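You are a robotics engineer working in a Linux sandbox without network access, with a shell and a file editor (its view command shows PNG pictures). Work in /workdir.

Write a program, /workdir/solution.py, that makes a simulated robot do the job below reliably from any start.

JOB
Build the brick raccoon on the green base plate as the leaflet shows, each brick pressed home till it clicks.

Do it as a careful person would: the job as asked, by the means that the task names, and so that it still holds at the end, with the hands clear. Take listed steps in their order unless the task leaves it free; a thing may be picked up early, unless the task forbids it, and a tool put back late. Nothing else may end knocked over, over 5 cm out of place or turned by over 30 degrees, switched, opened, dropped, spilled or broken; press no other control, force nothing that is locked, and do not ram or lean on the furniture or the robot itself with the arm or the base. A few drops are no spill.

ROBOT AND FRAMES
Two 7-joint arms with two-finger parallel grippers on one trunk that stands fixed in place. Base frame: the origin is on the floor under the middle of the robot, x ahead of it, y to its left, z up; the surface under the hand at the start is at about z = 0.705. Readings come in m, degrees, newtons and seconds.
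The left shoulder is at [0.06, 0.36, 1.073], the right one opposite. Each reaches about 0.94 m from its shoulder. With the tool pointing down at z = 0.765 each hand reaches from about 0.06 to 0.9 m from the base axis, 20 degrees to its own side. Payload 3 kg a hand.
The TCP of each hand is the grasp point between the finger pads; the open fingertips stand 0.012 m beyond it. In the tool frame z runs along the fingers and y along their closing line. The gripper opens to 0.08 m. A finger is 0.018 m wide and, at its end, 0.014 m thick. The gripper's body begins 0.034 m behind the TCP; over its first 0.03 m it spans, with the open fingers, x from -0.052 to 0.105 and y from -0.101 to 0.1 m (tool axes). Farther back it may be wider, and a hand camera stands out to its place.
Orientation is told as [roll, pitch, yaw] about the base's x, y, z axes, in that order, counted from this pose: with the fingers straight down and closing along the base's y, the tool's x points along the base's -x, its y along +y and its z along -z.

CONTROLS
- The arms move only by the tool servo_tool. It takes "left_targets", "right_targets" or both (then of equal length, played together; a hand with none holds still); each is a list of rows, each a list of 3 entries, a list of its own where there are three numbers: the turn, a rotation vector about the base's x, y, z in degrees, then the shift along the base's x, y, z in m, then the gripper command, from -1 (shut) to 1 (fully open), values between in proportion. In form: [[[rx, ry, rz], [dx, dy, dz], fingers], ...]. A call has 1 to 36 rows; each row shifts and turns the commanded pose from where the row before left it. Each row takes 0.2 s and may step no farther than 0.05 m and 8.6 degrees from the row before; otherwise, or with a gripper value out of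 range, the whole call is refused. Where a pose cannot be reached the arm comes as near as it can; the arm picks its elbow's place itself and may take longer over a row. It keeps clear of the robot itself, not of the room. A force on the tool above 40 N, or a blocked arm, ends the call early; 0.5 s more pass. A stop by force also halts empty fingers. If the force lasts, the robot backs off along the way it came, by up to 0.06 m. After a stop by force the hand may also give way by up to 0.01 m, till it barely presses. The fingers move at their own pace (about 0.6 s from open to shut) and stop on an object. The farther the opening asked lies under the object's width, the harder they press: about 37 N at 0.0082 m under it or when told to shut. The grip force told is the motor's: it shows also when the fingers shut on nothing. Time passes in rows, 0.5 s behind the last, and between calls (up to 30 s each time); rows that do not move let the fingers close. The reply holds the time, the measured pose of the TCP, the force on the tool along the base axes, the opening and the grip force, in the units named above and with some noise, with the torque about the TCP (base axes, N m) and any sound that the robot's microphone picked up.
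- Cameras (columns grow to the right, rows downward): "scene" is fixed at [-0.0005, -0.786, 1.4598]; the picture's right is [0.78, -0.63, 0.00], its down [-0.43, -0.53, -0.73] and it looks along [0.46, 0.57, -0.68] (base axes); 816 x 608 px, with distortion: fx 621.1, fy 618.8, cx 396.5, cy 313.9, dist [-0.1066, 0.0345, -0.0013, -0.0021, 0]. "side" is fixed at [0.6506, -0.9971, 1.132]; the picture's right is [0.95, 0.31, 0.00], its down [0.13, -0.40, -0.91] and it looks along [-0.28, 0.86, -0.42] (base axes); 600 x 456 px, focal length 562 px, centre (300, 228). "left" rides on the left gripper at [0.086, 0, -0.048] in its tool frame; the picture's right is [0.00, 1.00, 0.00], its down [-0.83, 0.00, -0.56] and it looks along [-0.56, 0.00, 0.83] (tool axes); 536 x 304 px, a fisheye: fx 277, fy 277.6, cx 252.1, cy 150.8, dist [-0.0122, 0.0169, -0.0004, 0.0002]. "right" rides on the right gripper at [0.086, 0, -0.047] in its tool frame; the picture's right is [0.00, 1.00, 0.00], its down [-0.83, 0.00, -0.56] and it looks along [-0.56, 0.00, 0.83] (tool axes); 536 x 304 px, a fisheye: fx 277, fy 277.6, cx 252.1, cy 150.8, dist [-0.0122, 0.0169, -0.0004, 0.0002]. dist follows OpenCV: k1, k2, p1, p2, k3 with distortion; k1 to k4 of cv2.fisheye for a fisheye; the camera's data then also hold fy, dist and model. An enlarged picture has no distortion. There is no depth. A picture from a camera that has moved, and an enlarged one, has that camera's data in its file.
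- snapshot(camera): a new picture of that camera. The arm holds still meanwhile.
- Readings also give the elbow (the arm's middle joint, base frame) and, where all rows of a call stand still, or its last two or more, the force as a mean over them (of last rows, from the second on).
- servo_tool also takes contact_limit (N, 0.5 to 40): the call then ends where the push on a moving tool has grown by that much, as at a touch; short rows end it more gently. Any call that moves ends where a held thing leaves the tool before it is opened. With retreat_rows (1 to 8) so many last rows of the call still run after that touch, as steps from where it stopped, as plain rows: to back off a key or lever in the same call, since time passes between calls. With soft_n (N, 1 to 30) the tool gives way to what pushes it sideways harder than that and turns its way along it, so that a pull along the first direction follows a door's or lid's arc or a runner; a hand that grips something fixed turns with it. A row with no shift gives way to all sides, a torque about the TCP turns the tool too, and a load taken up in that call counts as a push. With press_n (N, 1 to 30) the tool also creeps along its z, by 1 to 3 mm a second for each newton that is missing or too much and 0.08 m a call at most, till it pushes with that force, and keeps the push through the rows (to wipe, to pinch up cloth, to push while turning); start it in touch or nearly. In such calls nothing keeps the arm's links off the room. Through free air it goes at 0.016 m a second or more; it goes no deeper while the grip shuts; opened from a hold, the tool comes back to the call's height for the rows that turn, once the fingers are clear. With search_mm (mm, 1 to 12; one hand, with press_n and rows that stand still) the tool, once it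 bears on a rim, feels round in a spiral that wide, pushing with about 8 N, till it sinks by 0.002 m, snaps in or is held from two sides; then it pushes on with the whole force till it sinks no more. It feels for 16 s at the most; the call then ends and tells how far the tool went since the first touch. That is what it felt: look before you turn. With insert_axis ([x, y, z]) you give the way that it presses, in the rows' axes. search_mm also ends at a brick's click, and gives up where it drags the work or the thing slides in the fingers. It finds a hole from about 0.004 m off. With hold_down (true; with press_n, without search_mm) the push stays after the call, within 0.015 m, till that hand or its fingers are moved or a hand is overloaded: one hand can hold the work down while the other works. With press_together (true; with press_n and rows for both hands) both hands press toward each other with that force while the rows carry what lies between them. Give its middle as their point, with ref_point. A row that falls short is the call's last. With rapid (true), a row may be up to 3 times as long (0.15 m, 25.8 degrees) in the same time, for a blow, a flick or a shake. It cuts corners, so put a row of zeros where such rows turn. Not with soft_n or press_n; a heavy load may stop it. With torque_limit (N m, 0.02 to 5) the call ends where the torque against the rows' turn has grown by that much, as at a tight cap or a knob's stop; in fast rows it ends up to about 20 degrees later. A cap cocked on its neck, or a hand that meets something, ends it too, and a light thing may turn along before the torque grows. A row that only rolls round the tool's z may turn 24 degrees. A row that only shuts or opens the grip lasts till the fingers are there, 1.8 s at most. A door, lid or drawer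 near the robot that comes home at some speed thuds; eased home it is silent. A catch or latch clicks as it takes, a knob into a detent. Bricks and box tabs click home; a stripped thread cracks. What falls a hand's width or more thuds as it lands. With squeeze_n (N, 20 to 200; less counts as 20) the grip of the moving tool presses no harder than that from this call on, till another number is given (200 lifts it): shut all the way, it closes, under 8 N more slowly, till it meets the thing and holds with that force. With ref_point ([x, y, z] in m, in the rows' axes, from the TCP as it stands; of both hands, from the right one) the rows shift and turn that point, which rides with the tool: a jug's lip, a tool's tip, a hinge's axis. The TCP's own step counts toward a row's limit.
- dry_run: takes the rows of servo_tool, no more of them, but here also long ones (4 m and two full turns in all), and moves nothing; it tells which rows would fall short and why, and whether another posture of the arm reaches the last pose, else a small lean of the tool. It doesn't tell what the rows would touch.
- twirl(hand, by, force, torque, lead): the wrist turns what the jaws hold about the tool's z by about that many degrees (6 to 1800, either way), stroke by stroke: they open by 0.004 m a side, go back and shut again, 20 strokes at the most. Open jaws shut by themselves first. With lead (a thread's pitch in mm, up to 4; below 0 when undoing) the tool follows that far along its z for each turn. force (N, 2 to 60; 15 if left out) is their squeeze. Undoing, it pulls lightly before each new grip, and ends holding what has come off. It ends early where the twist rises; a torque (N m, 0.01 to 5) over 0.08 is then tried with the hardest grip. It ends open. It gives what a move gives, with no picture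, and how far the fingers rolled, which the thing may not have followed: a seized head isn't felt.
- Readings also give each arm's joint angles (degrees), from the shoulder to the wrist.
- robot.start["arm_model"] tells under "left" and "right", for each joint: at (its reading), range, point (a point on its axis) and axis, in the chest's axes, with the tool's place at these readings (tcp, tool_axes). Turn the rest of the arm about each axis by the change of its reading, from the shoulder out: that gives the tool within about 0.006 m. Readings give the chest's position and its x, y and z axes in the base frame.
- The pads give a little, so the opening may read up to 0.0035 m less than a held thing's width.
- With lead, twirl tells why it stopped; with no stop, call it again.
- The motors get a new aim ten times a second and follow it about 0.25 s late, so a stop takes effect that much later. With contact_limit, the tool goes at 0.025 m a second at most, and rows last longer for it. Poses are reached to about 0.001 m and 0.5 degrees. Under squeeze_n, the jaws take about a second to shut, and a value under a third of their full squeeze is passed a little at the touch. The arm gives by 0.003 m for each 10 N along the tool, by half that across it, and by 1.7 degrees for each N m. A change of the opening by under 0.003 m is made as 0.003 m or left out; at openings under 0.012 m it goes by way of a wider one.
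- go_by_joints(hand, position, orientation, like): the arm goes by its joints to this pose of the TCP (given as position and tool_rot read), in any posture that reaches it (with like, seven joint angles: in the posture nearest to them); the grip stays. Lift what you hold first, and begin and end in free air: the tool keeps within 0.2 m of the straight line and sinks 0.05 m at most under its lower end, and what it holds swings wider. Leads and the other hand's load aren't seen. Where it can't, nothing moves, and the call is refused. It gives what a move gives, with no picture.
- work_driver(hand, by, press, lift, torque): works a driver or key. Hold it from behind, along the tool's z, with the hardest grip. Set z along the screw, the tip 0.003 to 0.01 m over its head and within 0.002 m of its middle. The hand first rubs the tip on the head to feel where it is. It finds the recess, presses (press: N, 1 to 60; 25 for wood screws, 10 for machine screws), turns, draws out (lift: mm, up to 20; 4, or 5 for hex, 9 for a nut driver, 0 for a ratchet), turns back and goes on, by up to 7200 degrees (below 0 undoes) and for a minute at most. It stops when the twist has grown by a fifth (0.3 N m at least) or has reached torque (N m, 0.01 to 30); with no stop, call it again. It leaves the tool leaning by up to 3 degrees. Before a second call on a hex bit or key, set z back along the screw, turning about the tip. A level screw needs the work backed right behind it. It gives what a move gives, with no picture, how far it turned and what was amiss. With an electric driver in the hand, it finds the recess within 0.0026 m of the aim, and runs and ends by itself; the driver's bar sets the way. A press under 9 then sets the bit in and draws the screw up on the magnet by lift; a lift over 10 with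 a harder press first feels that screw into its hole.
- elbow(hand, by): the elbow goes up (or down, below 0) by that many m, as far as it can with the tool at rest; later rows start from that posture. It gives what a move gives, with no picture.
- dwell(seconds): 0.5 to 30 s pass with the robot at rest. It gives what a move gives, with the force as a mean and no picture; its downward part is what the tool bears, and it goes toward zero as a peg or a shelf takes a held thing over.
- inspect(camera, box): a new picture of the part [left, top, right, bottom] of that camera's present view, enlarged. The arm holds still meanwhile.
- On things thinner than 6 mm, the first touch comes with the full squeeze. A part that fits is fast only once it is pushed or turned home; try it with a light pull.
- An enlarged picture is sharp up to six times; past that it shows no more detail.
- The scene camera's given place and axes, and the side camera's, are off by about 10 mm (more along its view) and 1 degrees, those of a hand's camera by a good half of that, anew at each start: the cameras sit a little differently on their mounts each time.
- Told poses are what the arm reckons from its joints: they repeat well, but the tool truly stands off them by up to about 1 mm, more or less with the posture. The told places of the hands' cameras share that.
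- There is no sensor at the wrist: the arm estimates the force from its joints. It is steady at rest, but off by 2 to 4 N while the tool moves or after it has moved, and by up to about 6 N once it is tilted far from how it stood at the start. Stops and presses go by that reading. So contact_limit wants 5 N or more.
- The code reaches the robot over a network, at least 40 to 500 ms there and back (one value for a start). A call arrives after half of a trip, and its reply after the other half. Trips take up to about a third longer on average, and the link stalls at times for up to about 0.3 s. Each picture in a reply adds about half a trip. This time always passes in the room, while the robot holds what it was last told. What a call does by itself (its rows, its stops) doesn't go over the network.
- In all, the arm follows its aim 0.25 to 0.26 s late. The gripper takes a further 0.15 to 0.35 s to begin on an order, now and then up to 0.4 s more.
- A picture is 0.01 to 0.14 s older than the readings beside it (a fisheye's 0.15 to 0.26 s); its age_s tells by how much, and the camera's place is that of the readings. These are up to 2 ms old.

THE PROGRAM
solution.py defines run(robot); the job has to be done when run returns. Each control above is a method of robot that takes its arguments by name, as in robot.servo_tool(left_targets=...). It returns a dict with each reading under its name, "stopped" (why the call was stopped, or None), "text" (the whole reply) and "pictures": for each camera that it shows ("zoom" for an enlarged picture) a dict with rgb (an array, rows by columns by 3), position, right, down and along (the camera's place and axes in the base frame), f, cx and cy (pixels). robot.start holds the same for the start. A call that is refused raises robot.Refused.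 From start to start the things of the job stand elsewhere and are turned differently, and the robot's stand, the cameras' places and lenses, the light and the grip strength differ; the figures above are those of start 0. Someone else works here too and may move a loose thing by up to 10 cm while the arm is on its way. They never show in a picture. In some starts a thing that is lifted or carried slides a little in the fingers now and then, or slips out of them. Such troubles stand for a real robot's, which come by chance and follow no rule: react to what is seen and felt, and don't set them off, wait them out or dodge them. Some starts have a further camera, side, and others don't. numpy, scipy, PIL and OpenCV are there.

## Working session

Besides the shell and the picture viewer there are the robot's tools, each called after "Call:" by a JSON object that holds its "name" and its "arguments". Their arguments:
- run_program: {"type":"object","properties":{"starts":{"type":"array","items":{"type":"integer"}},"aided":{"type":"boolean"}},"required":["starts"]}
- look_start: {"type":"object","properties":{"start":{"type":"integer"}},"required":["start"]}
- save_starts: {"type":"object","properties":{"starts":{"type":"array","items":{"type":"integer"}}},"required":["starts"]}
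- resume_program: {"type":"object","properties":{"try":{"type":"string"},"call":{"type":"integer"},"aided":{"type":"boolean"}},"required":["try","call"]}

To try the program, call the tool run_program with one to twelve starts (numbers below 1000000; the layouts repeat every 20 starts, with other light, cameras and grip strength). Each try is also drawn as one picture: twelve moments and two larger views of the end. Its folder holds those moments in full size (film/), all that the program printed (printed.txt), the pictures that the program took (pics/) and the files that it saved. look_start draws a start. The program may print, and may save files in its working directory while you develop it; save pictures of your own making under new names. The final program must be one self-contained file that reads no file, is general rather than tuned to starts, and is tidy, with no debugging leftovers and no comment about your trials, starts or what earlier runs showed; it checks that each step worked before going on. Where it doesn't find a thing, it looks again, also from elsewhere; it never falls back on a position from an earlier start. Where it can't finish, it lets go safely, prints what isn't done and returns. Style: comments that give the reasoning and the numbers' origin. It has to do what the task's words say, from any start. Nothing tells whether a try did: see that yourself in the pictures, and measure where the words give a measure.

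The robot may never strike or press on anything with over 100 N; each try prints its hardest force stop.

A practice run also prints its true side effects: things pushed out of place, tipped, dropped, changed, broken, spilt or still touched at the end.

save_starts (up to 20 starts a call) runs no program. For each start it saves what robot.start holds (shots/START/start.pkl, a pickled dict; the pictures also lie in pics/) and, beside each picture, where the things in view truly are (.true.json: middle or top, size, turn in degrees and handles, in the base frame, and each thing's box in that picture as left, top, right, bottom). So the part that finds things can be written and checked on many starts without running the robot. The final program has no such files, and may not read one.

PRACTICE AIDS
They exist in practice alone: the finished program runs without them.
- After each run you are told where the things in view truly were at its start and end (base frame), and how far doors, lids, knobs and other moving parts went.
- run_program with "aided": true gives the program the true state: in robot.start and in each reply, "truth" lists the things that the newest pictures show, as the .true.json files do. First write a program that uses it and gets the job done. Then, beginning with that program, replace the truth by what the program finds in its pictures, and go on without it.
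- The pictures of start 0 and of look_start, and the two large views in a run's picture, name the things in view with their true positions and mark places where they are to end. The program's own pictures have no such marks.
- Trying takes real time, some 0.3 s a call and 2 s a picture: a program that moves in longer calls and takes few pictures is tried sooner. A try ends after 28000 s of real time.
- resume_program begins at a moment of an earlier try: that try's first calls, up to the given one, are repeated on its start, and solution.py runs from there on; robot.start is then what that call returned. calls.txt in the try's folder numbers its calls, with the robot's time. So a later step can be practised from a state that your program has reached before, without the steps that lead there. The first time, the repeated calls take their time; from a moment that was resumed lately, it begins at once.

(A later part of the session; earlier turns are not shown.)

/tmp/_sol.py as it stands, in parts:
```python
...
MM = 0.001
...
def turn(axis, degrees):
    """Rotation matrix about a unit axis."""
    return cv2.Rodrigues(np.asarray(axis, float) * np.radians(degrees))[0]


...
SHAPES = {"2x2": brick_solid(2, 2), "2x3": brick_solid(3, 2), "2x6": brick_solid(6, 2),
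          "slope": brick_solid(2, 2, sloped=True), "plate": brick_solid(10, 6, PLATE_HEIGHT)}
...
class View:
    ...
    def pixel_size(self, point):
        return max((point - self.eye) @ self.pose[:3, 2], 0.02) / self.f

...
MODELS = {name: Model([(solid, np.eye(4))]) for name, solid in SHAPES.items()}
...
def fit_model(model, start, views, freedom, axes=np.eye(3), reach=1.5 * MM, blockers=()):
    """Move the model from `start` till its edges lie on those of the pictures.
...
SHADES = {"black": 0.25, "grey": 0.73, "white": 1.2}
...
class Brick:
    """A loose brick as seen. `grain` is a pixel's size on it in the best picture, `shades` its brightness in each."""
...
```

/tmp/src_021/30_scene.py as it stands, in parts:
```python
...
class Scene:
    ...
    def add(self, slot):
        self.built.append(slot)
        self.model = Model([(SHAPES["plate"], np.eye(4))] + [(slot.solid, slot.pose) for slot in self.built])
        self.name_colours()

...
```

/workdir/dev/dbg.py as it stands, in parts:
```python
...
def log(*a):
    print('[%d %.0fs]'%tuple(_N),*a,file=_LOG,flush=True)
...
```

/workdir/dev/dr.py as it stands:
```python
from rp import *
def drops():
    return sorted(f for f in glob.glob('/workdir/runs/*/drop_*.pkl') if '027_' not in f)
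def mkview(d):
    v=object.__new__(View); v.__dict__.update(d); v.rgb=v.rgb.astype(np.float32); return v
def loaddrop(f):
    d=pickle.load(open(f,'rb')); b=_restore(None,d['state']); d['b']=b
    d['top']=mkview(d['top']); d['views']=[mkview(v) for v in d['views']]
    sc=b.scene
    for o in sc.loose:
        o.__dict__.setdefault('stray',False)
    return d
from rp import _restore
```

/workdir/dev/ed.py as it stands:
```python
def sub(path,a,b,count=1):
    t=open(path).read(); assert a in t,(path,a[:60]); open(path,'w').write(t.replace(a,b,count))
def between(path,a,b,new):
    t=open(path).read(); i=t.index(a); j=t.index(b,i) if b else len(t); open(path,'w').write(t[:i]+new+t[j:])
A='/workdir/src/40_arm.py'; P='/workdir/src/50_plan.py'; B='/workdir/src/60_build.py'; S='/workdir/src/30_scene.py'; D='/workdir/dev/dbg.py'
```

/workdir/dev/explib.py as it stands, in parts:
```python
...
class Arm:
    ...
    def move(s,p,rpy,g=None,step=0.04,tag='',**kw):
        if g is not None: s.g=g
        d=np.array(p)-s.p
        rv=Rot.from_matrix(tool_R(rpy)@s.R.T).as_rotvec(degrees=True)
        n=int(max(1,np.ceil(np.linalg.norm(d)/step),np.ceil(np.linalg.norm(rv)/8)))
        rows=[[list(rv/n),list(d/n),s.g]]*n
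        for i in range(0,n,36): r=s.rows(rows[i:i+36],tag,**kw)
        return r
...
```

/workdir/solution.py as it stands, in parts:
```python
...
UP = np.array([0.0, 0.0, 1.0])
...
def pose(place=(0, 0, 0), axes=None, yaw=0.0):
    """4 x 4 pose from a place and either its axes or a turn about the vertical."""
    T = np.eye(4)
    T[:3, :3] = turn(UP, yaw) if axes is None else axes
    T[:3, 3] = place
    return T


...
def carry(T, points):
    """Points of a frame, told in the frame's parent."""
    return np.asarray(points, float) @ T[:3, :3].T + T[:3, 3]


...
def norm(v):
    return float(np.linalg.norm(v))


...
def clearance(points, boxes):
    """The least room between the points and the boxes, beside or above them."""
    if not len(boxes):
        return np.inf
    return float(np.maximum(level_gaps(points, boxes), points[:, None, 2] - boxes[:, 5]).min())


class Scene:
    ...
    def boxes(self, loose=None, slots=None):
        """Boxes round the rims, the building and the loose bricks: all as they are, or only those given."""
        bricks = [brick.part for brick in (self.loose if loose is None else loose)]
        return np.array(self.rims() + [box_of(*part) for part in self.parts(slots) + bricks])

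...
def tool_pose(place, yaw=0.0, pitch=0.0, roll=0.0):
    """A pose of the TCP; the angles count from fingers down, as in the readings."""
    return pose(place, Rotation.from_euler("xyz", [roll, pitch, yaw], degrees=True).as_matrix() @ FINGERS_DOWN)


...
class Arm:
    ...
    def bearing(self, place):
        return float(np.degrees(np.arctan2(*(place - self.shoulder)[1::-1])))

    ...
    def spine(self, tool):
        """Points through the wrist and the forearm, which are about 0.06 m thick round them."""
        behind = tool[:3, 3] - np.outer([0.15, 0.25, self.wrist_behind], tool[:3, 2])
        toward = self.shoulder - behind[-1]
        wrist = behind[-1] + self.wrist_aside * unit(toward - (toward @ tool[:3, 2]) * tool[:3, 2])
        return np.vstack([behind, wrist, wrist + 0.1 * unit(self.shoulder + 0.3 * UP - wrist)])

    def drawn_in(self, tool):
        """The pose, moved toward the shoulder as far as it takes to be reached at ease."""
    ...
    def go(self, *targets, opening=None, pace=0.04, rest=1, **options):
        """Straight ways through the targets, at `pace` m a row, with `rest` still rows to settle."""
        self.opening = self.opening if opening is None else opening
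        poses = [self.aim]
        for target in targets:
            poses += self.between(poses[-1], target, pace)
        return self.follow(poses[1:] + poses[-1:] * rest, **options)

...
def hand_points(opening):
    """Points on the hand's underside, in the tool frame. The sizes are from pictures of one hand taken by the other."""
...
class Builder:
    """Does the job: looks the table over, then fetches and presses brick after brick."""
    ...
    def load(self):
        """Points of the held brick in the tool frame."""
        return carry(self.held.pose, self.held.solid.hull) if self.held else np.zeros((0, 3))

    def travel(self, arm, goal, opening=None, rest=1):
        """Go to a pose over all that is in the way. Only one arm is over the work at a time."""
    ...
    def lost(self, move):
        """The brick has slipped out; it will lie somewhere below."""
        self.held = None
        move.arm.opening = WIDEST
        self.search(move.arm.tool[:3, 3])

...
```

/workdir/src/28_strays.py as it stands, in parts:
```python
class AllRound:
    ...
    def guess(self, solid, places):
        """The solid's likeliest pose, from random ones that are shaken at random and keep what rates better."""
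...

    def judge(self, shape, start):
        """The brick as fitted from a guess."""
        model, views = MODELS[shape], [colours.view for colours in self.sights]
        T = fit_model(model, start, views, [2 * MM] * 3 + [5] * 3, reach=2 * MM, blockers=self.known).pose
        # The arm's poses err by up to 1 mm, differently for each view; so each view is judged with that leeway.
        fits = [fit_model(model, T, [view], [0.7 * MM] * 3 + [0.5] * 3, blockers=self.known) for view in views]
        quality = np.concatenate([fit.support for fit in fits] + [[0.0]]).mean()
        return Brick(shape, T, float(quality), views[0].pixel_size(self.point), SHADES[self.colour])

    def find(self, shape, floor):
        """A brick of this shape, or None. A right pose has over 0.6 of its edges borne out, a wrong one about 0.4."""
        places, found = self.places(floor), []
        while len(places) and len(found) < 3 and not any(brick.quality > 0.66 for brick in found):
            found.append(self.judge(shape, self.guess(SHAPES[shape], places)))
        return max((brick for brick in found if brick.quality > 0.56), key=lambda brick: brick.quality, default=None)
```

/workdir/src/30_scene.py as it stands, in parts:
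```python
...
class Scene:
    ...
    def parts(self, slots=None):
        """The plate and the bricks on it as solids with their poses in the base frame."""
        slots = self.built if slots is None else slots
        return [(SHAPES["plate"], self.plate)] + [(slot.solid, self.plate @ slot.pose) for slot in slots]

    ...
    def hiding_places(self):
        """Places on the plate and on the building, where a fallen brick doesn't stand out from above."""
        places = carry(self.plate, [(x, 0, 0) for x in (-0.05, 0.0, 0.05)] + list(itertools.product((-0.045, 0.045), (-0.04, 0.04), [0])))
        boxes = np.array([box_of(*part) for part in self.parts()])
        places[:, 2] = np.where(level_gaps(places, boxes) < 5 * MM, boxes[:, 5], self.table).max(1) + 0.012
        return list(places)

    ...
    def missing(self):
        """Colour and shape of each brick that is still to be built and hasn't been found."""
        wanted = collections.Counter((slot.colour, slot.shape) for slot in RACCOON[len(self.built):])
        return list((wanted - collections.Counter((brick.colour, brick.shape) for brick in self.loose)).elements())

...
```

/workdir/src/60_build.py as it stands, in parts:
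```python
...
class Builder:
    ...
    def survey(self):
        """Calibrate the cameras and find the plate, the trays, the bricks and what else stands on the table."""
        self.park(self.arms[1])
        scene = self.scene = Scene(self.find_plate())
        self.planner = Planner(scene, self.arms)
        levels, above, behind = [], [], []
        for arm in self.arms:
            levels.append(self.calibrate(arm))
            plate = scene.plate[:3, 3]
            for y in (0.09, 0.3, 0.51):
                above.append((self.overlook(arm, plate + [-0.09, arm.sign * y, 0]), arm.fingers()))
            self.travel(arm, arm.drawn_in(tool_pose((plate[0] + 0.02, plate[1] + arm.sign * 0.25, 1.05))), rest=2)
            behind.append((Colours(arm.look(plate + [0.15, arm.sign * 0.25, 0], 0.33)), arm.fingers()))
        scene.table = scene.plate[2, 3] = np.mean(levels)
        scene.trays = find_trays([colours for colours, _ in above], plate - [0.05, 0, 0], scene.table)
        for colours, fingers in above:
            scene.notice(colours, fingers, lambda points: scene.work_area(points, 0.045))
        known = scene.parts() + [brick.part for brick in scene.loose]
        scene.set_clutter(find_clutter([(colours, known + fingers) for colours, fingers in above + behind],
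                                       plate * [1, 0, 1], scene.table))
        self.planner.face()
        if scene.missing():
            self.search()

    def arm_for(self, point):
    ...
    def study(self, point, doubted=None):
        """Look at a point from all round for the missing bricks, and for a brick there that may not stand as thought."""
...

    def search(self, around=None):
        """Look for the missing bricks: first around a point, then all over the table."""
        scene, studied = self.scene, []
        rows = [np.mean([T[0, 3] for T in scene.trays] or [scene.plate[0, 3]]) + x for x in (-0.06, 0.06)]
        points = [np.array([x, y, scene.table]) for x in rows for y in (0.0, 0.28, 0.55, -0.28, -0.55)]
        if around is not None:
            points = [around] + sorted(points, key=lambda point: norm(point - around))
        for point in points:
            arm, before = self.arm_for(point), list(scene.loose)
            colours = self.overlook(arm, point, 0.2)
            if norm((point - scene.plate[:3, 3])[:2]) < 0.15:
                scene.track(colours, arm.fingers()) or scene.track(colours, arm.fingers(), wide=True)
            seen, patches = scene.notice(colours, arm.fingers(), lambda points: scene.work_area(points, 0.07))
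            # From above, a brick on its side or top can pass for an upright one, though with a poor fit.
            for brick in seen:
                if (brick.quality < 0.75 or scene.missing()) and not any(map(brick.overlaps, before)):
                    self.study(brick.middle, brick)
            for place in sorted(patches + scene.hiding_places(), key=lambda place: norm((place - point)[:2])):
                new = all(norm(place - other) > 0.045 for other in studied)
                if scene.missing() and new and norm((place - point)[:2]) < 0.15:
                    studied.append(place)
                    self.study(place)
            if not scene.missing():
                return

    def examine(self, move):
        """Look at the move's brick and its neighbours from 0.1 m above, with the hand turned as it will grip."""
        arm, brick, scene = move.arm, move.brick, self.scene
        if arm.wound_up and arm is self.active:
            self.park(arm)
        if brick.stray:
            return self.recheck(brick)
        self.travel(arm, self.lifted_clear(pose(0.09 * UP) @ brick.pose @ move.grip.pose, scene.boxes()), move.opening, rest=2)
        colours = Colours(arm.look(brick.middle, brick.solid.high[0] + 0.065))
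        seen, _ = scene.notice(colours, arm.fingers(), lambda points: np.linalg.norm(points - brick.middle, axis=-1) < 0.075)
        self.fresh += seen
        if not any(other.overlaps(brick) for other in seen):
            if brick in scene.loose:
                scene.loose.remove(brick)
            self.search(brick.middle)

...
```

```bash
cd /workdir; cut -c1-260 runs/036_start125/log.txt
```

```text
[68 0s] == FILL step 2: black 2x3 at stud +1
[68 0s] PLAN step 2: black 2x3 at stud +1 -> ('right', 'black', '2x3', '(0.4145 -0.3697 0.7096 y91.3)', 'grip', [0.0, 0.0, 19.5], 'open 41', 'cost 0.0', 'slot') cpu 0.0
[70 198s]   notice [('black', '2x3', 0.91, 0.24), ('black', 'slope', 0.9, 0.26)] patches 0 missing [] cpu 1.1
[70 198s] PLAN step 2: black 2x3 at stud +1 -> ('right', 'black', '2x3', '(0.4145 -0.3694 0.7094 y91.3)', 'grip', [0.0, 0.0, 19.5], 'open 41', 'cost 0.0', 'slot') cpu 0.0
[73 205s]   pick True w 0.031
[74 209s]   servo right 13 {} pos [0.5257, -0.0518, 0.7611] F [-0.1, 0.8, 1.7] w 0.005 stopped in row 13 (right hand): the held thing left the tool; the commanded pose is now the measured one
[76 214s]   track {} ('q 0.80', '(0.5430 -0.0523 0.7050 y-156.4)', 'tilt', [0.1, -0.05], 'last 0.71') cpu 0.8
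[76 214s]   notice [] patches 3 missing [('black', '2x3')] cpu 4.1
[78 224s]    elbow {'hand': 'right', 'by': 0.2} [66, 22, -23, 119, -1, 42, 103] [0.4922, 0.0282, 0.8883] right hand out of reach, approached as far as the arm can: row 1
[85 238s] STUDY [ 0.543 -0.052  0.728] [('black', '2x3', 0.83, [0.5231, -0.0608, 0.7242], 'down', [0.01, 0.0, -1.0], 'STRAY')] missing [] cpu 2
[85 238s] SEARCH done, missing []
[85 238s] LOST handled
[85 238s]   RESCUE ('right', 'w48/57', 'p-0 r-0 tw-55', 'p0 r0 tw-89', 'down', [-0.0, -0.0, -1.0], [0.448, 0.023, 0.705], 'cost 4.9') cpu 1
[85 238s] PLAN step 2: black 2x3 at stud +1 -> ('right', 'black', '2x3', '(0.5231 -0.0609 0.7146 y113.3)', 'grip', [0.0, -5.0, 20.6], 'open 57', 'cost 4.9', 'SHIFT (0.4480 0.0227 0.7049 y90.0)') cpu 0.9
[87 249s]    elbow {'hand': 'right', 'by': 0.2} [53, 35, -18, 122, 24, 24, -7] [0.5293, -0.0581, 0.7609] right hand out of reach, approached as far as the arm can: row 1
[89 253s]   pick True w 0.047
[91 257s]    elbow {'hand': 'right', 'by': 0.2} [57, 33, -11, 124, 17, 23, 32] [0.4525, 0.0227, 0.7607] right hand out of reach, approached as far as the arm can: row 1
[102 279s] STUDY [0.448 0.023 0.714] [('black', '2x3', 0.85, [0.4473, 0.0217, 0.7146], 'down', [-0.0, -0.0, -1.0], 'stands')] missing [] cpu 2
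[102 279s] PLAN step 2: black 2x3 at stud +1 -> ('right', 'black', '2x3', '(0.4473 0.0217 0.7050 y-90.4)', 'grip', [0.0, 0.0, 19.5], 'open 57', 'cost 0.1', 'slot') cpu 0.0
[104 290s]    elbow {'hand': 'right', 'by': 0.2} [66, 36, -19, 124, 29, 23, 24] [0.4469, 0.0212, 0.7497] right hand out of reach, approached as far as the arm can: row 1
[106 294s]   pick True w 0.047
[107 296s]   servo right 8 {} pos [0.5247, -0.0511, 0.7605] F [-1.3, 1.9, 1.6] w 0.037 stopped in row 8 (right hand): the held thing left the tool; the commanded pose is now the measured one
[109 299s]   track {} ('q 0.83', '(0.5433 -0.0525 0.7050 y-156.3)', 'tilt', [0.1, -0.06], 'last 0.70') cpu 0.6
[109 299s]   notice [('black', '2x2', 0.77, 0.26), ('black', '2x3', 0.68, 0.25)] patches 3 missing [] cpu 3.3
[117 321s] STUDY [ 0.493 -0.007  0.715] [('black', '2x3', 0.79, [0.4939, -0.0122, 0.7209], 'down', [0.31, -0.0, -0.95], 'STRAY')] missing [] cpu 2
[117 321s] SEARCH done, missing []
[117 321s] LOST handled
[117 321s]   RESCUE ('right', 'w32/41', 'p18 r0 tw16', 'p0 r0 tw-89', 'down', [0.0, -0.0, -1.0], [0.453, 0.023, 0.705], 'cost 4.8') cpu 0
[117 321s] PLAN step 2: black 2x3 at stud +1 -> ('right', 'black', '2x3', '(0.4944 -0.0151 0.7118 y100.4)', 'grip', [-0.0, 0.0, 20.6], 'open 41', 'cost 4.8', 'SHIFT (0.4533 0.0225 0.7049 y0.0)') cpu 0.5
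[119 330s]    elbow {'hand': 'right', 'by': 0.2} [59, 37, -16, 116, -7, 38, -49] [0.4945, -0.0096, 0.765] right hand out of reach, approached as far as the arm can: row 1
[121 334s]   pick True w 0.031
[123 340s]    elbow {'hand': 'right', 'by': 0.2} [61, 34, -14, 124, 20, 23, 29] [0.4532, 0.0231, 0.7606] right hand out of reach, approached as far as the arm can: row 1
[128 350s]    elbow {'hand': 'right', 'by': 0.2} [87, 22, -31, 124, 2, 38, 101] [0.3871, 0.0902, 0.8762] right hand out of reach, approached as far as the arm can: row 1
[135 363s] STUDY [0.453 0.023 0.714] [('black', '2x3', 0.85, [0.4543, 0.0223, 0.7146], 'down', [-0.0, -0.0, -1.0], 'stands')] missing [] cpu 2
[135 363s] PLAN step 2: black 2x3 at stud +1 -> ('right', 'black', '2x3', '(0.4543 0.0223 0.7050 y-0.5)', 'grip', [0.0, 0.0, 19.5], 'open 41', 'cost 0.1', 'slot') cpu 0.0
[137 375s]    elbow {'hand': 'right', 'by': 0.2} [63, 36, -17, 123, 26, 23, 26] [0.4558, 0.0229, 0.7492] right hand out of reach, approached as far as the arm can: row 1
[139 378s]   pick True w 0.031
[141 382s]   held q 0.84 [-0.52 -0.04  0.64] mm rot [-0.   -0.    0.01] cpu 0.1
[141 382s]   track {} ('q 0.84', '(0.5454 -0.0528 0.7050 y-156.8)', 'tilt', [0.04, -0.11], 'last 0.60') cpu 0.2
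[143 385s]   held q 0.82 [ 0.4   0.13 -0.23] mm rot [-0.01 -0.    0.02] cpu 0.1
[143 385s]   track {} ('q 0.85', '(0.5454 -0.0530 0.7053 y-156.7)', 'tilt', [-0.03, -0.08], 'last 0.38') cpu 0.1
[153 398s]   PRESS True taken 2x3 at (-0.2 -0.8) 3.1|7 3.0|12 2.8|16 0.6|16 -0.4|21 -0.4|1 drift (-0.0 -1.6)
[156 401s]   track {} ('q 0.83', '(0.5467 -0.0527 0.7053 y-156.6)', 'tilt', [0.01, -0.08], 'last 0.77') cpu 0.2
[156 401s]   finish True joined 2 built 2 
[156 401s] == FILL step 2: grey 2x2 at stud +4
[156 401s] PLAN step 2: grey 2x2 at stud +4 -> ('right', 'grey', '2x2', '(0.3970 -0.1411 0.7050 y59.6)', 'grip', [0.0, 0.0, 19.5], 'open 41', 'cost 0.0', 'slot') cpu 0.1
[158 405s]   notice [('grey', '2x2', 0.8, 0.97), ('grey', '2x2', 0.76, 0.8)] patches 0 missing [] cpu 1.7
[158 405s] PLAN step 2: grey 2x2 at stud +4 -> ('right', 'grey', '2x2', '(0.3979 -0.1415 0.7050 y59.4)', 'grip', [0.0, 0.0, 19.5], 'open 41', 'cost 0.0', 'slot') cpu 0.1
[161 412s]   pick True w 0.031
[163 417s]   held q 0.83 [-0.39  0.23 -0.37] mm rot [ 0.  0. -0.] cpu 0.1
[163 417s]   track {} ('q 0.85', '(0.5464 -0.0524 0.7050 y-156.6)', 'tilt', [0.04, -0.02], 'last 0.78') cpu 0.2
[165 420s]   held q 0.80 [-0.06  0.1  -0.29] mm rot [ 0.   -0.   -0.01] cpu 0.1
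[165 420s]   track {} ('q 0.78', '(0.5468 -0.0522 0.7051 y-156.7)', 'tilt', [0.01, 0.0], 'last 0.00') cpu 0.1
[171 427s]   PRESS True taken 2x2 at (-0.5 0.1) 3.1|8 2.1|10 -0.0|15 0.1|2 drift (-0.3 0.3)
[174 431s]   track {} ('q 0.84', '(0.5472 -0.0520 0.7053 y-156.7)', 'tilt', [0.05, -0.01], 'last 0.83') cpu 0.2
[174 431s]   finish True joined 3 built 3 
[176 437s]    elbow {'hand': 'right', 'by': 0.2} [-4, -28, -16, 149, -8, 58, -14] [0.4203, -0.5001, 1.0506] right hand out of reach, approached as far as the arm can: row 1
```

```bash
cd /workdir; cat > dev/e_slip.py <<'E'
_rng=np.random.default_rng(777); _place=Builder.place; _dropped=set()
def place(b,move):
    sc,arm=b.scene,move.arm
    if move.slot in _dropped or _rng.random()>0.5: return _place(b,move)
    _dropped.add(move.slot)
    share=_rng.choice([_rng.uniform(0.1,1),1.0]); target=arm.tool[:3,3]+share*(move.goal-arm.tool)[:3,3]+np.append(_rng.normal(size=2)*0.008,0)
    tilt=_rng.choice([0,25,45,60],p=[.2,.2,.3,.3]); lean=_rng.normal(size=2); lean*=tilt/norm(lean)
    tool=arm.drawn_in(tool_pose(target+0.03*UP,arm.bearing(target)-45*arm.sign+_rng.uniform(-90,90),np.clip(lean[0],-40,55),lean[1]*0.6))
    pts=np.vstack([hand_points(0.06),b.load()])
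    while clearance(carry(tool,pts),np.vstack([sc.boxes(),sc.clutter]))<0.012 or carry(tool,pts)[:,2].min()<sc.table+0.03 or clearance(arm.spine(tool),np.vstack([sc.boxes(),sc.clutter]))<0.06: tool=pose(0.005*UP)@tool
    b.travel(arm,tool); arm.go(arm.aim,opening=0.06,rest=3)
    log('DROP',move.slot,'share %.2f tilt %d'%(share,tilt),tool[:3,3].round(3))
    b.lost(move); return False
Builder.place=place
E
cat src/*.py dev/dbg.py dev/e_slip.py > solution.py; cat > dev/ss.sh <<'E'
#!/bin/bash
grep -h "DROP\|STUDY\|RESCUE\|pick False\|stopped\|Error\|Stuck\|FIRM\|DOUBT\|REGRIP\|fall short\|SHIFT.*[^r]$" /workdir/runs/$1/log.txt | grep -v "PLAN.*'grip'.*xx" | sed -e 's/ cpu [0-9.]*//' -e "s/[',]//g" -e 's/  */ /g' | grep -v "^.[0-9]* [0-9]*s. PLAN" | cut -c1-${2:-170}
E
chmod +x dev/ss.sh
```

```text
(no output)
```

Call:
{"name": "run_program", "arguments": {"starts": [125,121]}}

```text
start 125: the program ran to its end; ended at 2429 s after 998 calls; force stops 1, the hardest at 40 N; side effects: none; picture: runs/037_start125/film.png
truly, at the start (base frame, m): green base plate middle [0.543, -0.053, 0.71], turned -156.0 degrees; black two-by-three brick middle [0.54, -0.303, 0.722], turned -91.0 degrees; black two-by-three brick middle [0.414, -0.369, 0.722], turned 91.0 degrees; grey two-by-two brick middle [0.479, 0.221, 0.722], turned 87.0 degrees; grey two-by-six brick middle [0.375, -0.011, 0.717], turned 120.0 degrees; black two-by-two brick middle [0.454, 0.471, 0.717], turned -123.0 degrees; grey two-by-two brick middle [0.393, 0.443, 0.717], turned -52.0 degrees; white two-by-two brick middle [0.433, -0.553, 0.717], turned 10.0 degrees; grey two-by-two brick middle [0.472, -0.231, 0.722], turned -87.0 degrees; grey two-by-two brick middle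 [0.397, -0.141, 0.717], turned 149.0 degrees; grey two-by-two sloped brick middle [0.47, 0.343, 0.722], turned 135.0 degrees; white two-by-two brick middle [0.558, 0.273, 0.722], turned -103.0 degrees; grey two-by-two sloped brick middle [0.536, -0.461, 0.722], turned 48.0 degrees; black two-by-two sloped brick middle [0.473, -0.359, 0.722], turned 94.0 degrees; white two-by-six brick middle [0.542, 0.191, 0.722], turned -89.0 degrees; black two-by-two brick middle [0.502, -0.167, 0.717], turned 50.0 degrees
truly, at the end (base frame, m): green base plate middle [0.551, -0.051, 0.71], turned -157.0 degrees; black two-by-three brick middle [0.592, -0.025, 0.723], turned -67.0 degrees; black two-by-three brick middle [0.533, -0.05, 0.723], turned -67.0 degrees; grey two-by-two brick middle [0.566, -0.045, 0.819], turned -157.0 degrees; grey two-by-six brick middle [0.566, -0.045, 0.742], turned 23.0 degrees; black two-by-two brick middle [0.537, -0.058, 0.819], turned 23.0 degrees; grey two-by-two brick middle [0.493, -0.076, 0.761], turned 113.0 degrees; white two-by-two brick middle [0.566, -0.045, 0.762], turned -67.0 degrees; grey two-by-two brick middle [0.596, -0.032, 0.761], turned -157.0 degrees; grey two-by-two brick middle [0.492, -0.076, 0.723], turned -67.0 degrees; grey two-by-two sloped brick middle [0.596, -0.032, 0.781], turned 23.0 degrees; white two-by-two brick middle [0.566, -0.045, 0.781], turned 23.0 degrees; grey two-by-two sloped brick middle [0.537, -0.057, 0.781], turned -157.0 degrees; black two-by-two sloped brick middle [0.537, -0.057, 0.858], turned 23.0 degrees; white two-by-six brick middle [0.566, -0.045, 0.8], turned 23.0 degrees; black two-by-two brick middle [0.492, -0.076, 0.742], turned -67.0 degrees
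The raccoon is built; all its bricks have clicked.

start 121: the program ran to its end; ended at 3147 s after 1323 calls; force stops 0; side effects: none; picture: runs/037_start121/film.png
truly, at the start (base frame, m): green base plate middle [0.648, 0.028, 0.71], turned -74.0 degrees; black two-by-three brick middle [0.64, -0.253, 0.722], turned -91.0 degrees; black two-by-three brick middle [0.5, -0.054, 0.717], turned 29.0 degrees; grey two-by-two brick middle [0.579, 0.271, 0.722], turned 87.0 degrees; grey two-by-six brick middle [0.487, -0.248, 0.722], turned -90.0 degrees; black two-by-two brick middle [0.632, 0.474, 0.717], turned -161.0 degrees; grey two-by-two brick middle [0.655, 0.396, 0.722], turned 97.0 degrees; white two-by-two brick middle [0.649, -0.406, 0.722], turned -102.0 degrees; grey two-by-two brick middle [0.431, -0.167, 0.717], turned -85.0 degrees; grey two-by-two brick middle [0.585, -0.167, 0.722], turned 164.0 degrees; grey two-by-two sloped brick middle [0.566, 0.41, 0.722], turned -148.0 degrees; white two-by-two brick middle [0.577, 0.21, 0.722], turned 89.0 degrees; grey two-by-two sloped brick middle [0.625, -0.102, 0.717], turned -10.0 degrees; black two-by-two sloped brick middle [0.573, -0.309, 0.722], turned 94.0 degrees; white two-by-six brick middle [0.642, 0.241, 0.722], turned -89.0 degrees; black two-by-two brick middle [0.464, -0.516, 0.717], turned -119.0 degrees
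truly, at the end (base frame, m): green base plate middle [0.654, 0.027, 0.71], turned -74.0 degrees; black two-by-three brick middle [0.657, 0.044, 0.723], turned 16.0 degrees; black two-by-three brick middle [0.675, -0.017, 0.723], turned 16.0 degrees; grey two-by-two brick middle [0.65, 0.042, 0.762], turned 106.0 degrees; grey two-by-six brick middle [0.659, 0.011, 0.838], turned -74.0 degrees; black two-by-two brick middle [0.636, 0.088, 0.742], turned -164.0 degrees; grey two-by-two brick middle [0.636, 0.088, 0.761], turned 106.0 degrees; white two-by-two brick middle [0.659, 0.011, 0.781], turned -74.0 degrees; grey two-by-two brick middle [0.668, -0.019, 0.761], turned 16.0 degrees; grey two-by-two brick middle [0.659, 0.011, 0.819], turned -164.0 degrees; grey two-by-two sloped brick middle [0.668, -0.019, 0.781], turned -74.0 degrees; white two-by-two brick middle [0.659, 0.011, 0.762], turned 106.0 degrees; grey two-by-two sloped brick middle [0.65, 0.042, 0.781], turned 106.0 degrees; black two-by-two sloped brick middle [0.842, -0.042, 0.711], turned -89.0 degrees; white two-by-six brick middle [0.659, 0.011, 0.8], turned -74.0 degrees; black two-by-two brick middle [0.668, -0.019, 0.819], turned 106.0 degrees
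Not finished: no brick within reach for step 9: black slope at stud +1.
Not built: step 9: black slope at stud +1.
```

```bash
cd /workdir; dev/ss.sh 037_start125 150 | grep -v "STUDY.*stands" | sed -e 's/missing \[\]//' -e 's/ the commanded.*//' ; echo; dev/ss.sh 037_start121 150| grep -v "STUDY.*stands" | sed -e 's/missing \[\]//' | awk '/STUDY.*\[\] missing/{n++; if(n>6) next} {print}'
```

```text
[48 133s] STUDY [ 0.486 -0.034 0.728] [] missing [(grey 2x6)]
[58 164s] STUDY [ 0.544 -0.053 0.728] [] missing [(grey 2x6)]
[67 195s] STUDY [0.298 0.013 0.718] [] missing [(grey 2x6)]
[77 229s] STUDY [0.569 0.002 0.728] [] missing [(grey 2x6)]
[86 260s] STUDY [ 0.518 -0.108 0.728] [] missing [(grey 2x6)]
[98 298s] STUDY [ 0.298 -0.05 0.718] [] missing [(grey 2x6)]
[137 391s] DROP step 2: black 2x3 at stud +1 share 0.64 tilt 45 [ 0.491 -0.17 0.773]
[147 422s] STUDY [ 0.519 -0.107 0.728] [(black 2x3 0.84 [0.4958 -0.1784 0.7357] down [0.34 0.0 -0.94] STRAY)] 
[147 422s] RESCUE (right w32/41 p-10 r0 tw-14 p10 r0 tw-56 down [-0.0 -0.0 -1.0] [0.553 -0.262 0.71] cost 5.1)
[165 466s] STUDY [ 0.553 -0.262 0.72 ] [(black 2x3 0.87 [0.5541 -0.2629 0.7192] down [-0.0 0.01 1.0] STRAY)] 
[165 466s] RESCUE (right w48/57 p-19 r0 tw35 p55 r0 tw39 down [-0.0 0.97 0.26] [0.559 -0.305 0.73] cost 30.0)
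[183 515s] STUDY [ 0.559 -0.315 0.726] [(black 2x3 0.88 [0.5599 -0.3092 0.7253] down [0.0 1.0 0.01] STRAY)] 
[183 515s] RESCUE (right w48/57 p50 r0 tw36 p-25 r0 tw9 down [-0.0 0.26 -0.97] [0.562 -0.303 0.714] cost 8.3)
[203 567s] STUDY [ 0.563 -0.301 0.72 ] [(black 2x3 0.88 [0.565 -0.2973 0.7186] down [0.0 0.01 1.0] STRAY)] 
[203 567s] RESCUE (right w48/57 p-19 r-0 tw8 p50 r0 tw48 down [-0.0 0.94 0.34] [0.559 -0.383 0.731] cost 30.0)
[222 619s] STUDY [ 0.559 -0.392 0.726] [(black 2x3 0.85 [0.5587 -0.3838 0.7252] down [0.0 -1.0 0.01] STRAY)] 
[222 619s] RESCUE (right w48/57 p50 r-0 tw44 p-25 r0 tw-12 down [-0.0 -0.26 -0.97] [0.564 -0.38 0.714] cost 8.5)
[271 731s] DROP step 2: grey 2x2 at stud +4 share 1.00 tilt 60 [ 0.486 -0.072 0.851]
[281 762s] STUDY [ 0.446 -0.064 0.715] [(grey 2x2 0.84 [0.4502 -0.0621 0.7197] down [0.0 0.37 -0.93] STRAY)] 
[281 762s] RESCUE (left w32/41 p12 r0 tw-58 p-10 r0 tw86 down [-0.0 -0.0 -1.0] [0.455 0.023 0.705] cost 5.3)
[329 878s] DROP step 3: grey 2x6 at stud -1 share 0.13 tilt 0 [0.388 0.003 0.755]
[360 944s] DROP step 3: black 2x2 at stud +4 share 0.90 tilt 0 [ 0.491 -0.099 0.77 ]
[370 971s] STUDY [ 0.496 -0.106 0.715] [(black 2x2 0.79 [0.5181 -0.1362 0.7206] down [-0.15 -0.06 0.99] STRAY)] 
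[370 971s] RESCUE None
[372 980s] RESCUE None
[380 998s] RESCUE (right w32/41 p-21 r3 tw-92 p40 r0 tw-92 down [-0.94 -0.0 0.34] [0.363 -0.037 0.726] cost 32.8)
[391 1021s] STUDY [ 0.518 -0.136 0.721] [(black 2x2 0.81 [0.517 -0.136 0.7192] down [-0.06 0.05 1.0] STRAY)] 
[391 1021s] RESCUE (right w32/41 p-17 r3 tw-93 p55 r0 tw-92 down [-0.0 0.97 0.26] [0.365 -0.037 0.725] cost 32.8)
[408 1068s] STUDY [ 0.356 -0.037 0.721] [(black 2x2 0.79 [0.3647 -0.0374 0.7203] down [-0.0 1.0 0.0] STRAY)] 
[408 1068s] RESCUE (right w32/41 p-30 r0 tw-93 p50 r0 tw-92 down [-0.0 0.17 -0.98] [0.357 -0.037 0.708] cost 7.6)
[456 1180s] DROP step 4: white 2x2 at stud -1 share 1.00 tilt 0 [ 0.566 -0.041 0.79 ]
[466 1203s] STUDY [ 0.545 -0.052 0.766] [(white 2x2 0.85 [0.5655 -0.0405 0.763] down [-0.01 -0.0 -1.0] STRAY)] 
[466 1203s] RESCUE (right w32/41 p-0 r-0 tw83 p0 r0 tw-90 down [-0.0 -0.0 -1.0] [0.44 0.023 0.705] cost 4.6)
[593 1456s] DROP step 5: grey slope at stud -3 share 0.39 tilt 60 [0.515 0.184 0.9 ]
[605 1504s] STUDY [0.435 0.207 0.723] [(grey slope 0.79 [0.4376 0.2071 0.7181] down [0.65 -0.01 0.76] STRAY)] 
[605 1504s] RESCUE (left w32/41 p-9 r-1 tw75 p-10 r0 tw86 down [0.64 -0.0 0.77] [0.445 0.024 0.721] cost 52.7)
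[625 1557s] STUDY [0.439 0.024 0.714] [(grey slope 0.72 [0.4384 0.0245 0.7125] down [0.66 -0.01 0.75] STRAY)] 
[625 1557s] RESCUE (right w32/41 p49 r1 tw88 p-40 r0 tw-0 down [0.77 -0.0 -0.64] [0.441 0.031 0.734] cost 24.4)
[750 1824s] DROP step 7: black 2x2 at stud -3 share 1.00 tilt 45 [ 0.598 -0.032 0.867]
[760 1848s] STUDY [ 0.595 -0.032 0.824] [] missing [(black 2x2)]
[769 1876s] STUDY [ 0.606 -0.071 0.728] [(black 2x2 0.8 [0.6348 -0.121 0.7199] down [0.0 -1.0 0.01] STRAY)] 
[769 1876s] RESCUE (right w32/41 p9 r0 tw89 p55 r0 tw54 down [-0.0 -0.71 -0.71] [0.526 0.199 0.722] cost 14.3)
[784 1914s] STUDY [0.532 0.196 0.72 ] [(black 2x2 0.8 [0.5333 0.1953 0.7274] down [0.01 0.79 0.62] STRAY)] 
[784 1914s] RESCUE (right w32/41 p48 r0 tw55 p-35 r0 tw-66 down [-0.0 0.71 -0.71] [0.519 0.204 0.722] cost 12.8)
[833 2041s] DROP step 7: black 2x2 at stud +1 share 0.29 tilt 25 [0.48 0.303 0.779]
[885 2154s] servo left 2 {} pos [0.5656 -0.0433 0.8459] F [-1.5 0.4 0.1] w 0.031 heard: click | stops so far: 1 the hardest at 40 N | stopped in row 2
[896 2177s] DROP step 9: black slope at stud -3 share 1.00 tilt 60 [ 0.595 -0.043 0.896]
[906 2208s] STUDY [ 0.596 -0.03 0.862] [(black slope 0.75 [0.5953 -0.0337 0.86] down [-0.01 -0.12 -0.99] STRAY)] 
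[906 2208s] RESCUE (left w32/41 p1 r-7 tw-67 p0 r0 tw64 down [0.0 -0.0 -1.0] [0.505 0.206 0.71] cost 2.8)
[948 2308s] DROP step 9: black slope at stud +1 share 0.37 tilt 25 [ 0.494 -0.257 0.803]
[959 2333s] STUDY [ 0.524 -0.222 0.723] [(black slope 0.85 [0.5241 -0.2248 0.7253] down [-1.0 -0.0 0.0] STRAY)] 
[959 2333s] RESCUE (right w32/41 p40 r-0 tw-11 p-15 r0 tw-50 down [-0.57 -0.0 -0.82] [0.504 -0.32 0.719] cost 8.7)

[65 134s] DROP step 2: black 2x3 at stud +1 share 0.64 tilt 45 [ 0.652 -0.065 0.778]
[75 162s] STUDY [ 0.675 -0.066 0.715] [(black 2x3 0.8 [0.6709 -0.0621 0.72] down [-0.01 -0.37 -0.93] STRAY)] 
[75 162s] RESCUE (right w48/57 p-2 r-0 tw55 p20 r0 tw-79 down [-0.0 0.0 -1.0] [0.495 -0.063 0.705] cost 5.2)
[121 257s] DROP step 2: grey 2x2 at stud +4 share 1.00 tilt 60 [0.631 0.096 0.781]
[133 287s] STUDY [0.635 0.077 0.728] [(grey 2x2 0.83 [0.6459 0.1008 0.7252] down [-0.0 -0.0 -1.0] STRAY)] 
[133 287s] RESCUE (left w32/41 p-0 r-0 tw-0 p0 r0 tw84 down [-0.0 -0.0 -1.0] [0.484 0.014 0.705] cost 1.9)
[175 371s] DROP step 3: grey 2x6 at stud -1 share 0.13 tilt 0 [0.524 0.285 0.76 ]
[205 430s] DROP step 3: black 2x2 at stud +4 share 0.90 tilt 0 [0.638 0.125 0.77 ]
[216 459s] STUDY [0.665 0.131 0.719] [(black 2x2 0.68 [0.6657 0.1314 0.7227] down [-0.0 0.99 -0.17] STRAY)] 
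[216 459s] RESCUE (left w32/41 p30 r-0 tw-23 p-25 r0 tw84 down [-0.0 0.42 -0.91] [0.492 0.013 0.712] cost 8.9)
[259 554s] DROP step 4: white 2x2 at stud -1 share 1.00 tilt 0 [0.659 0.017 0.79 ]
[269 585s] STUDY [0.738 0.039 0.715] [(white 2x2 0.89 [0.7368 0.0393 0.7189] down [0.01 -0.01 1.0] STRAY)] 
[269 585s] RESCUE (left w32/41 p-21 r0 tw-3 p55 r0 tw84 down [-0.97 -0.0 0.26] [0.486 0.013 0.725] cost 40.0)
[286 632s] STUDY [0.477 0.013 0.721] [(white 2x2 0.8 [0.484 0.013 0.721] down [-1.0 0.0 -0.0] STRAY)] 
[286 632s] RESCUE (left w32/41 p50 r0 tw-94 p-25 r0 tw84 down [-0.26 -0.0 -0.97] [0.484 0.013 0.709] cost 6.0)
[433 895s] DROP step 5: grey slope at stud -3 share 0.39 tilt 60 [0.602 0.229 0.872]
[444 922s] STUDY [0.482 0.248 0.724] [(grey slope 0.75 [0.483 0.2496 0.7182] down [0.65 0.0 0.76] STRAY)] 
[444 922s] RESCUE (left w32/41 p-1 r-0 tw-20 p0 r0 tw-97 down [0.64 -0.0 0.77] [0.497 0.027 0.721] cost 51.0)
[464 963s] STUDY [0.491 0.027 0.714] [(grey slope 0.76 [0.4892 0.0272 0.713] down [0.65 -0.0 0.76] STRAY)] 
[464 963s] RESCUE (left w32/41 p49 r0 tw-97 p-40 r0 tw83 down [0.77 -0.0 -0.64] [0.489 0.027 0.731] cost 21.3)
[612 1232s] DROP step 7: black 2x2 at stud -3 share 1.00 tilt 45 [ 0.671 -0.02 0.872]
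[622 1256s] STUDY [ 0.667 -0.021 0.824] [] missing [(black 2x2)]
[631 1282s] STUDY [ 0.703 -0.005 0.728] [] missing [(black 2x2)]
[641 1308s] STUDY [ 0.627 -0.027 0.728] [] missing [(black 2x2)]
[650 1333s] STUDY [0.652 0.027 0.843] [] missing [(black 2x2)]
[659 1358s] STUDY [0.638 0.075 0.804] [] missing [(black 2x2)]
[669 1385s] STUDY [0.678 0.082 0.728] [] missing [(black 2x2)]
[688 1437s] STUDY [ 0.638 -0.124 0.719] [(black 2x2 0.72 [0.636 -0.1227 0.7191] down [0.0 -0.01 1.0] STRAY)] 
[688 1437s] RESCUE (right w32/41 p-20 r-0 tw23 p50 r0 tw7 down [0.94 -0.0 0.34] [0.502 -0.014 0.726] cost 26.5)
[704 1478s] STUDY [ 0.502 -0.023 0.721] [(black 2x2 0.77 [0.5022 -0.014 0.7214] down [0.0 -1.0 -0.01] STRAY)] 
[704 1478s] RESCUE (right w32/41 p-30 r0 tw7 p50 r0 tw-24 down [-0.0 -0.17 -0.98] [0.484 -0.024 0.708] cost 5.9)
[749 1576s] DROP step 7: black 2x2 at stud +1 share 0.29 tilt 25 [ 0.601 -0.174 0.782]
[760 1602s] STUDY [ 0.601 -0.199 0.724] [(black 2x2 0.77 [0.5992 -0.1999 0.7245] down [-0.01 0.0 1.0] STRAY)] 
[760 1602s] RESCUE (right w32/41 p-21 r0 tw101 p50 r0 tw-24 down [0.94 -0.0 0.34] [0.49 -0.014 0.726] cost 27.3)
[777 1645s] STUDY [ 0.485 -0.022 0.721] [(black 2x2 0.78 [0.4883 -0.0196 0.7213] down [-0.0 1.0 -0.01] STRAY)] 
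[777 1645s] RESCUE (right w32/41 p-29 r0 tw-19 p50 r0 tw-24 down [-0.0 0.17 -0.98] [0.484 -0.024 0.708] cost 5.9)
[793 1690s] STUDY [ 0.483 -0.026 0.715] [(black 2x2 0.76 [0.4819 -0.0277 0.7156] down [-0.01 -0.0 1.0] STRAY)] 
[793 1690s] RESCUE (left w32/41 p49 r-0 tw-32 p-30 r0 tw87 down [-0.98 -0.0 0.17] [0.485 -0.018 0.724] cost 27.1)
[814 1749s] STUDY [ 0.494 -0.018 0.721] [(black 2x2 0.83 [0.4934 -0.0182 0.7209] down [-1.0 0.01 -0.01] STRAY)] 
[814 1749s] RESCUE (right w32/41 p49 r1 tw96 p-25 r0 tw-84 down [-0.26 -0.0 -0.97] [0.487 -0.018 0.709] cost 5.3)
[904 1914s] DROP step 9: black slope at stud -3 share 1.00 tilt 60 [ 0.634 -0.052 0.901]
```

```bash
cd /workdir; grep "^\[88[0-9]" runs/037_start125/log.txt | cut -c1-250; cd dev; cat > z1.py <<'E'
from dr import *
poses=pickle.load(open('/tmp/stray_poses.pkl','rb'))
for n,f in enumerate(drops()):
    d=loaddrop(f); sc=d['b'].scene; T0=poses[f]; s=SHAPES[d['shape']]
    if d['shape']=='slope': continue
    known=sc.parts()+[o.part for o in sc.loose if not hasattr(o,'odd')]; known=[k for k in known if norm(k[1][:3,3]-T0[:3,3])<0.25]
    out=[]
    for T in (T0,T0@pose(s.middle)@pose(axes=turn((1,0,0),180))@pose(-s.middle)):
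        T=fit_model(MODELS[d['shape']],T,d['views'],[2*MM]*3+[5]*3,reach=2*MM,blockers=known).pose
        fits=[fit_model(MODELS[d['shape']],T,[v],[0.7*MM]*3+[0.5]*3,blockers=known) for v in d['views']]
        sup=np.concatenate([x.support for x in fits]); st=np.concatenate([x.stud for x in fits])>=0
        out.append('q %.2f edges %.2f(%d) rims %.2f(%d) ev %.0f'%(sup.mean(),sup[~st].mean(),(~st).sum(),sup[st].mean() if st.any() else 0,st.sum(),(sup-0.5).sum()))
    print(n,d['colour'],d['shape'],(-T0[2,:3]).round(1),' | '.join(out))
E
python z1.py
```

```text
[885 2154s]   servo left 2 {} pos [0.5656, -0.0433, 0.8459] F [-1.5, 0.4, 0.1] w 0.031 heard: click | stops so far: 1, the hardest at 40 N | stopped in row 2 (left hand): the force on the tool passed its limit at 40 N (the readings are from after the
[886 2156s]   PRESS True taken 2x6 at (-0.1 -0.2) 3.4|4 3.4|8 3.2|14 3.2|17 3.1|21 2.9|24 2.7|28 2.3|29 2.1|30 -0.0|30 -1.1|30 -1.2|33 -4.0|0 -4.0|-1 drift (-0.0 -0.0)
[889 2158s]   track {} ('q 0.76', '(0.5502 -0.0492 0.7059 y-156.7)', 'tilt', [0.0, 0.23], 'last 0.83') cpu 0.6
[889 2158s]   finish True joined 18 built 18 
[889 2158s] == FILL step 9: black slope at stud -3
[889 2158s] PLAN step 9: black slope at stud -3 -> ('left', 'black', 'slope', '(0.5460 0.3509 0.7095 y94.5)', 'grip', [0.0, 0.0, 19.5], 'open 41', 'cost 0.1', 'slot') cpu 0.0
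0 grey 2x2 [ 0.2 -0.3 -0.9] q 0.83 edges 0.79(342) rims 0.90(192) ev 175 | q 0.78 edges 0.78(372) rims 0.00(0) ev 103
3 white 2x6 [ 0.  -0.3 -1. ] q 0.87 edges 0.83(542) rims 0.92(576) ev 419 | q 0.85 edges 0.85(601) rims 0.00(0) ev 210
4 black 2x2 [-0.  1. -0.] q 0.76 edges 0.76(345) rims 0.80(96) ev 117 | q 0.60 edges 0.73(344) rims 0.16(96) ev 45
5 grey 2x2 [ 0.  0. -1.] q 0.78 edges 0.72(344) rims 0.89(192) ev 151 | q 0.72 edges 0.72(372) rims 0.00(0) ev 83
7 grey 2x6 [-0. -1. -0.] q 0.86 edges 0.84(618) rims 0.91(288) ev 325 | q 0.59 edges 0.80(619) rims 0.13(288) ev 81
8 grey 2x2 [ 0.  1. -0.] q 0.79 edges 0.76(344) rims 0.89(96) ev 127 | q 0.61 edges 0.74(344) rims 0.13(96) ev 47
10 white 2x2 [-0. -0.  1.] q 0.88 edges 0.88(350) rims 0.00(0) ev 133 | q 0.59 edges 0.88(320) rims 0.11(192) ev 45
11 black 2x3 [-0. -0. -1.] q 0.80 edges 0.75(337) rims 0.86(288) ev 190 | q 0.75 edges 0.75(366) rims 0.00(0) ev 92
12 white 2x6 [-0.   0.3  1. ] q 0.85 edges 0.85(635) rims 0.00(0) ev 222 | q 0.48 edges 0.85(589) rims 0.10(576) ev -25
13 white 2x2 [ 1.  0. -0.] q 0.82 edges 0.82(281) rims 0.82(31) ev 100 | q 0.75 edges 0.78(293) rims 0.28(24) ev 78
14 black 2x3 [ 0. -0.  1.] q 0.76 edges 0.76(443) rims 0.00(0) ev 117 | q 0.53 edges 0.76(428) rims 0.18(288) ev 19
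16 black 2x2 [ 0. -1. -0.] q 0.75 edges 0.76(345) rims 0.69(96) ev 109 | q 0.69 edges 0.78(344) rims 0.08(48) ev 76
17 grey 2x2 [-0.  0. -1.] q 0.72 edges 0.64(316) rims 0.86(192) ev 112 | q 0.64 edges 0.64(334) rims 0.00(0) ev 47
```

```bash
cd /workdir; python - <<'E'
import cv2,glob
f=sorted(glob.glob('runs/037_start121/film/*')); print(f[-4:])
im=cv2.imread('runs/037_start121/film.png'); print(im.shape)
h=im.shape[0]; cv2.imwrite('view/a.png',cv2.resize(im[int(h*0.55):],None,fx=0.75,fy=0.75,interpolation=cv2.INTER_AREA))
E
```

```text
['runs/037_start121/film/08_1613s.png', 'runs/037_start121/film/09_1985s.png', 'runs/037_start121/film/10_2589s.png', 'runs/037_start121/film/11_3147s.png']
(1000, 1280, 3)
```

View /workdir/view/a.png

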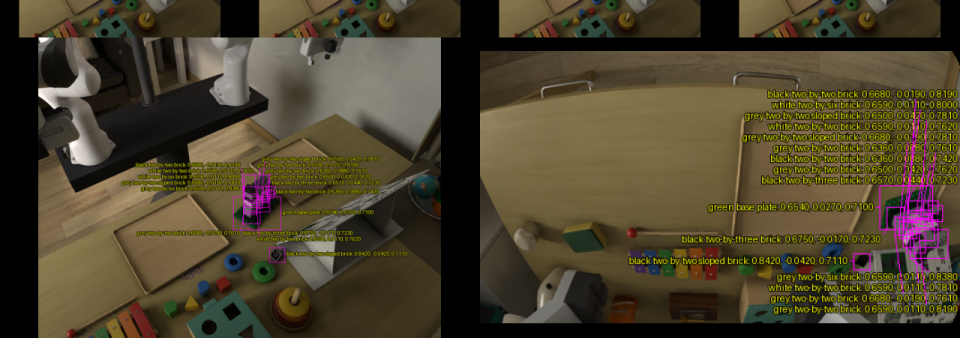

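```bash
cd /workdir; python - <<'E'
import sys; sys.path.insert(0,'/workdir/dev')
from ed import *
ST='/workdir/src/28_strays.py'
between(ST,'    def judge(self',None,'''    def judge(self, shape, start):
        """Fit a guess. Returns the evidence for it, summed as in weigh, and the brick."""
        model, views = MODELS[shape], [colours.view for colours in self.sights]
        T = fit_model(model, start, views, [2 * MM] * 3 + [5] * 3, reach=2 * MM, blockers=self.known).pose
        # The arm's poses err by up to 1 mm, differently for each view; so each view is judged with that leeway.
        fits = [fit_model(model, T, [view], [0.7 * MM] * 3 + [0.5] * 3, blockers=self.known) for view in views]
        support = np.concatenate([fit.support for fit in fits] + [[0.0]])
        brick = Brick(shape, T, float(support.mean()), views[0].pixel_size(self.point), SHADES[self.colour])
        return (support - 0.5).sum(), brick

    def find(self, shape, floor):
        """A brick of this shape, or None. A right pose has over 0.6 of its edges borne out, a wrong one about 0.4."""
        solid, places, judged = SHAPES[shape], self.places(floor), []
        if not len(places):
            return None
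        # Turned over, a brick has the same edges; only the holes in its studs tell the two ways apart.
        over = pose(solid.middle, turn((1, 0, 0), 180)) @ pose(-solid.middle)
        for _ in range(3):
            start = self.guess(solid, places)
            judged += [self.judge(shape, start), self.judge(shape, start @ over)]
            brick = max(judged, key=lambda item: item[0])[1]
            if brick.quality > 0.66:
                break
        return brick if brick.quality > 0.56 else None
''')
sub(B,'''    def search(self, around=None):
        """Look for the missing bricks: first around a point, then all over the table."""
''','''    def search(self, around=None, fallen=True):
        """Look for the missing bricks, upright or also fallen: first around a point, then all over the table."""
''')
between(B,'            # From above, a brick on its side','    def examine','''            if fallen:
                # From above, a brick on its side or top can pass for an upright one, though with a poor fit.
                for brick in seen:
                    if (brick.quality < 0.75 or scene.missing()) and not any(map(brick.overlaps, before)):
                        self.study(brick.middle, brick)
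                for places in (patches, scene.hiding_places()):
                    for place in sorted(places, key=lambda place: norm((place - point)[:2])):
                        new = all(norm(place - other) > 0.045 for other in studied)
                        if scene.missing() and new and norm((place - point)[:2]) < 0.16:
                            studied.append(place)
                            self.study(place)
            if not scene.missing():
                return

''')
sub(B,'''        if scene.missing():
            self.search()
''','''        if scene.missing():
            self.search(fallen=False)
''')
E
grep -A1 "DROP" runs/037*/log.txt | grep -c x; grep -h -A3 DROP runs/037*/log.txt | grep -o "patches [0-9]*" | tr '\n' ' '; sed -n '/DROP step 7: black 2x2 at stud -3/,/LOST/p' runs/037_start121/log.txt | grep -v elbow | cut -c1-160
```

```text
38
patches 4 patches 3 patches 2 patches 1 patches 3 patches 1 patches 2 patches 2 patches 1 patches 5 patches 2 patches 6 patches 2 patches 1 patches 8 patches 2 patches 8 patches 1 patches 2 [612 1232s] DROP step 7: black 2x2 at stud -3 share 1.00 tilt 45 [ 0.671 -0.02   0.872]
[614 1236s]   track {} ('q 0.74', '(0.6523 0.0271 0.7052 y106.5)', 'tilt', [-0.06, -0.06], 'last 0.78') cpu 1.1
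[614 1236s]   notice [] patches 2 missing [('black', '2x2')] cpu 3.2
[622 1256s] STUDY [ 0.667 -0.021  0.824] [] missing [('black', '2x2')] cpu 5
[631 1282s] STUDY [ 0.703 -0.005  0.728] [] missing [('black', '2x2')] cpu 5
[641 1308s] STUDY [ 0.627 -0.027  0.728] [] missing [('black', '2x2')] cpu 5
[650 1333s] STUDY [0.652 0.027 0.843] [] missing [('black', '2x2')] cpu 5
[659 1358s] STUDY [0.638 0.075 0.804] [] missing [('black', '2x2')] cpu 5
[669 1385s] STUDY [0.678 0.082 0.728] [] missing [('black', '2x2')] cpu 4
[678 1410s] STUDY [0.601 0.059 0.728] [] missing [('black', '2x2')] cpu 5
[688 1437s] STUDY [ 0.638 -0.124  0.719] [('black', '2x2', 0.72, [0.636, -0.1227, 0.7191], 'down', [0.0, -0.01, 1.0], 'STRAY')] missing [] cpu 3
[688 1437s] SEARCH done, missing []
[688 1437s] LOST handled
```

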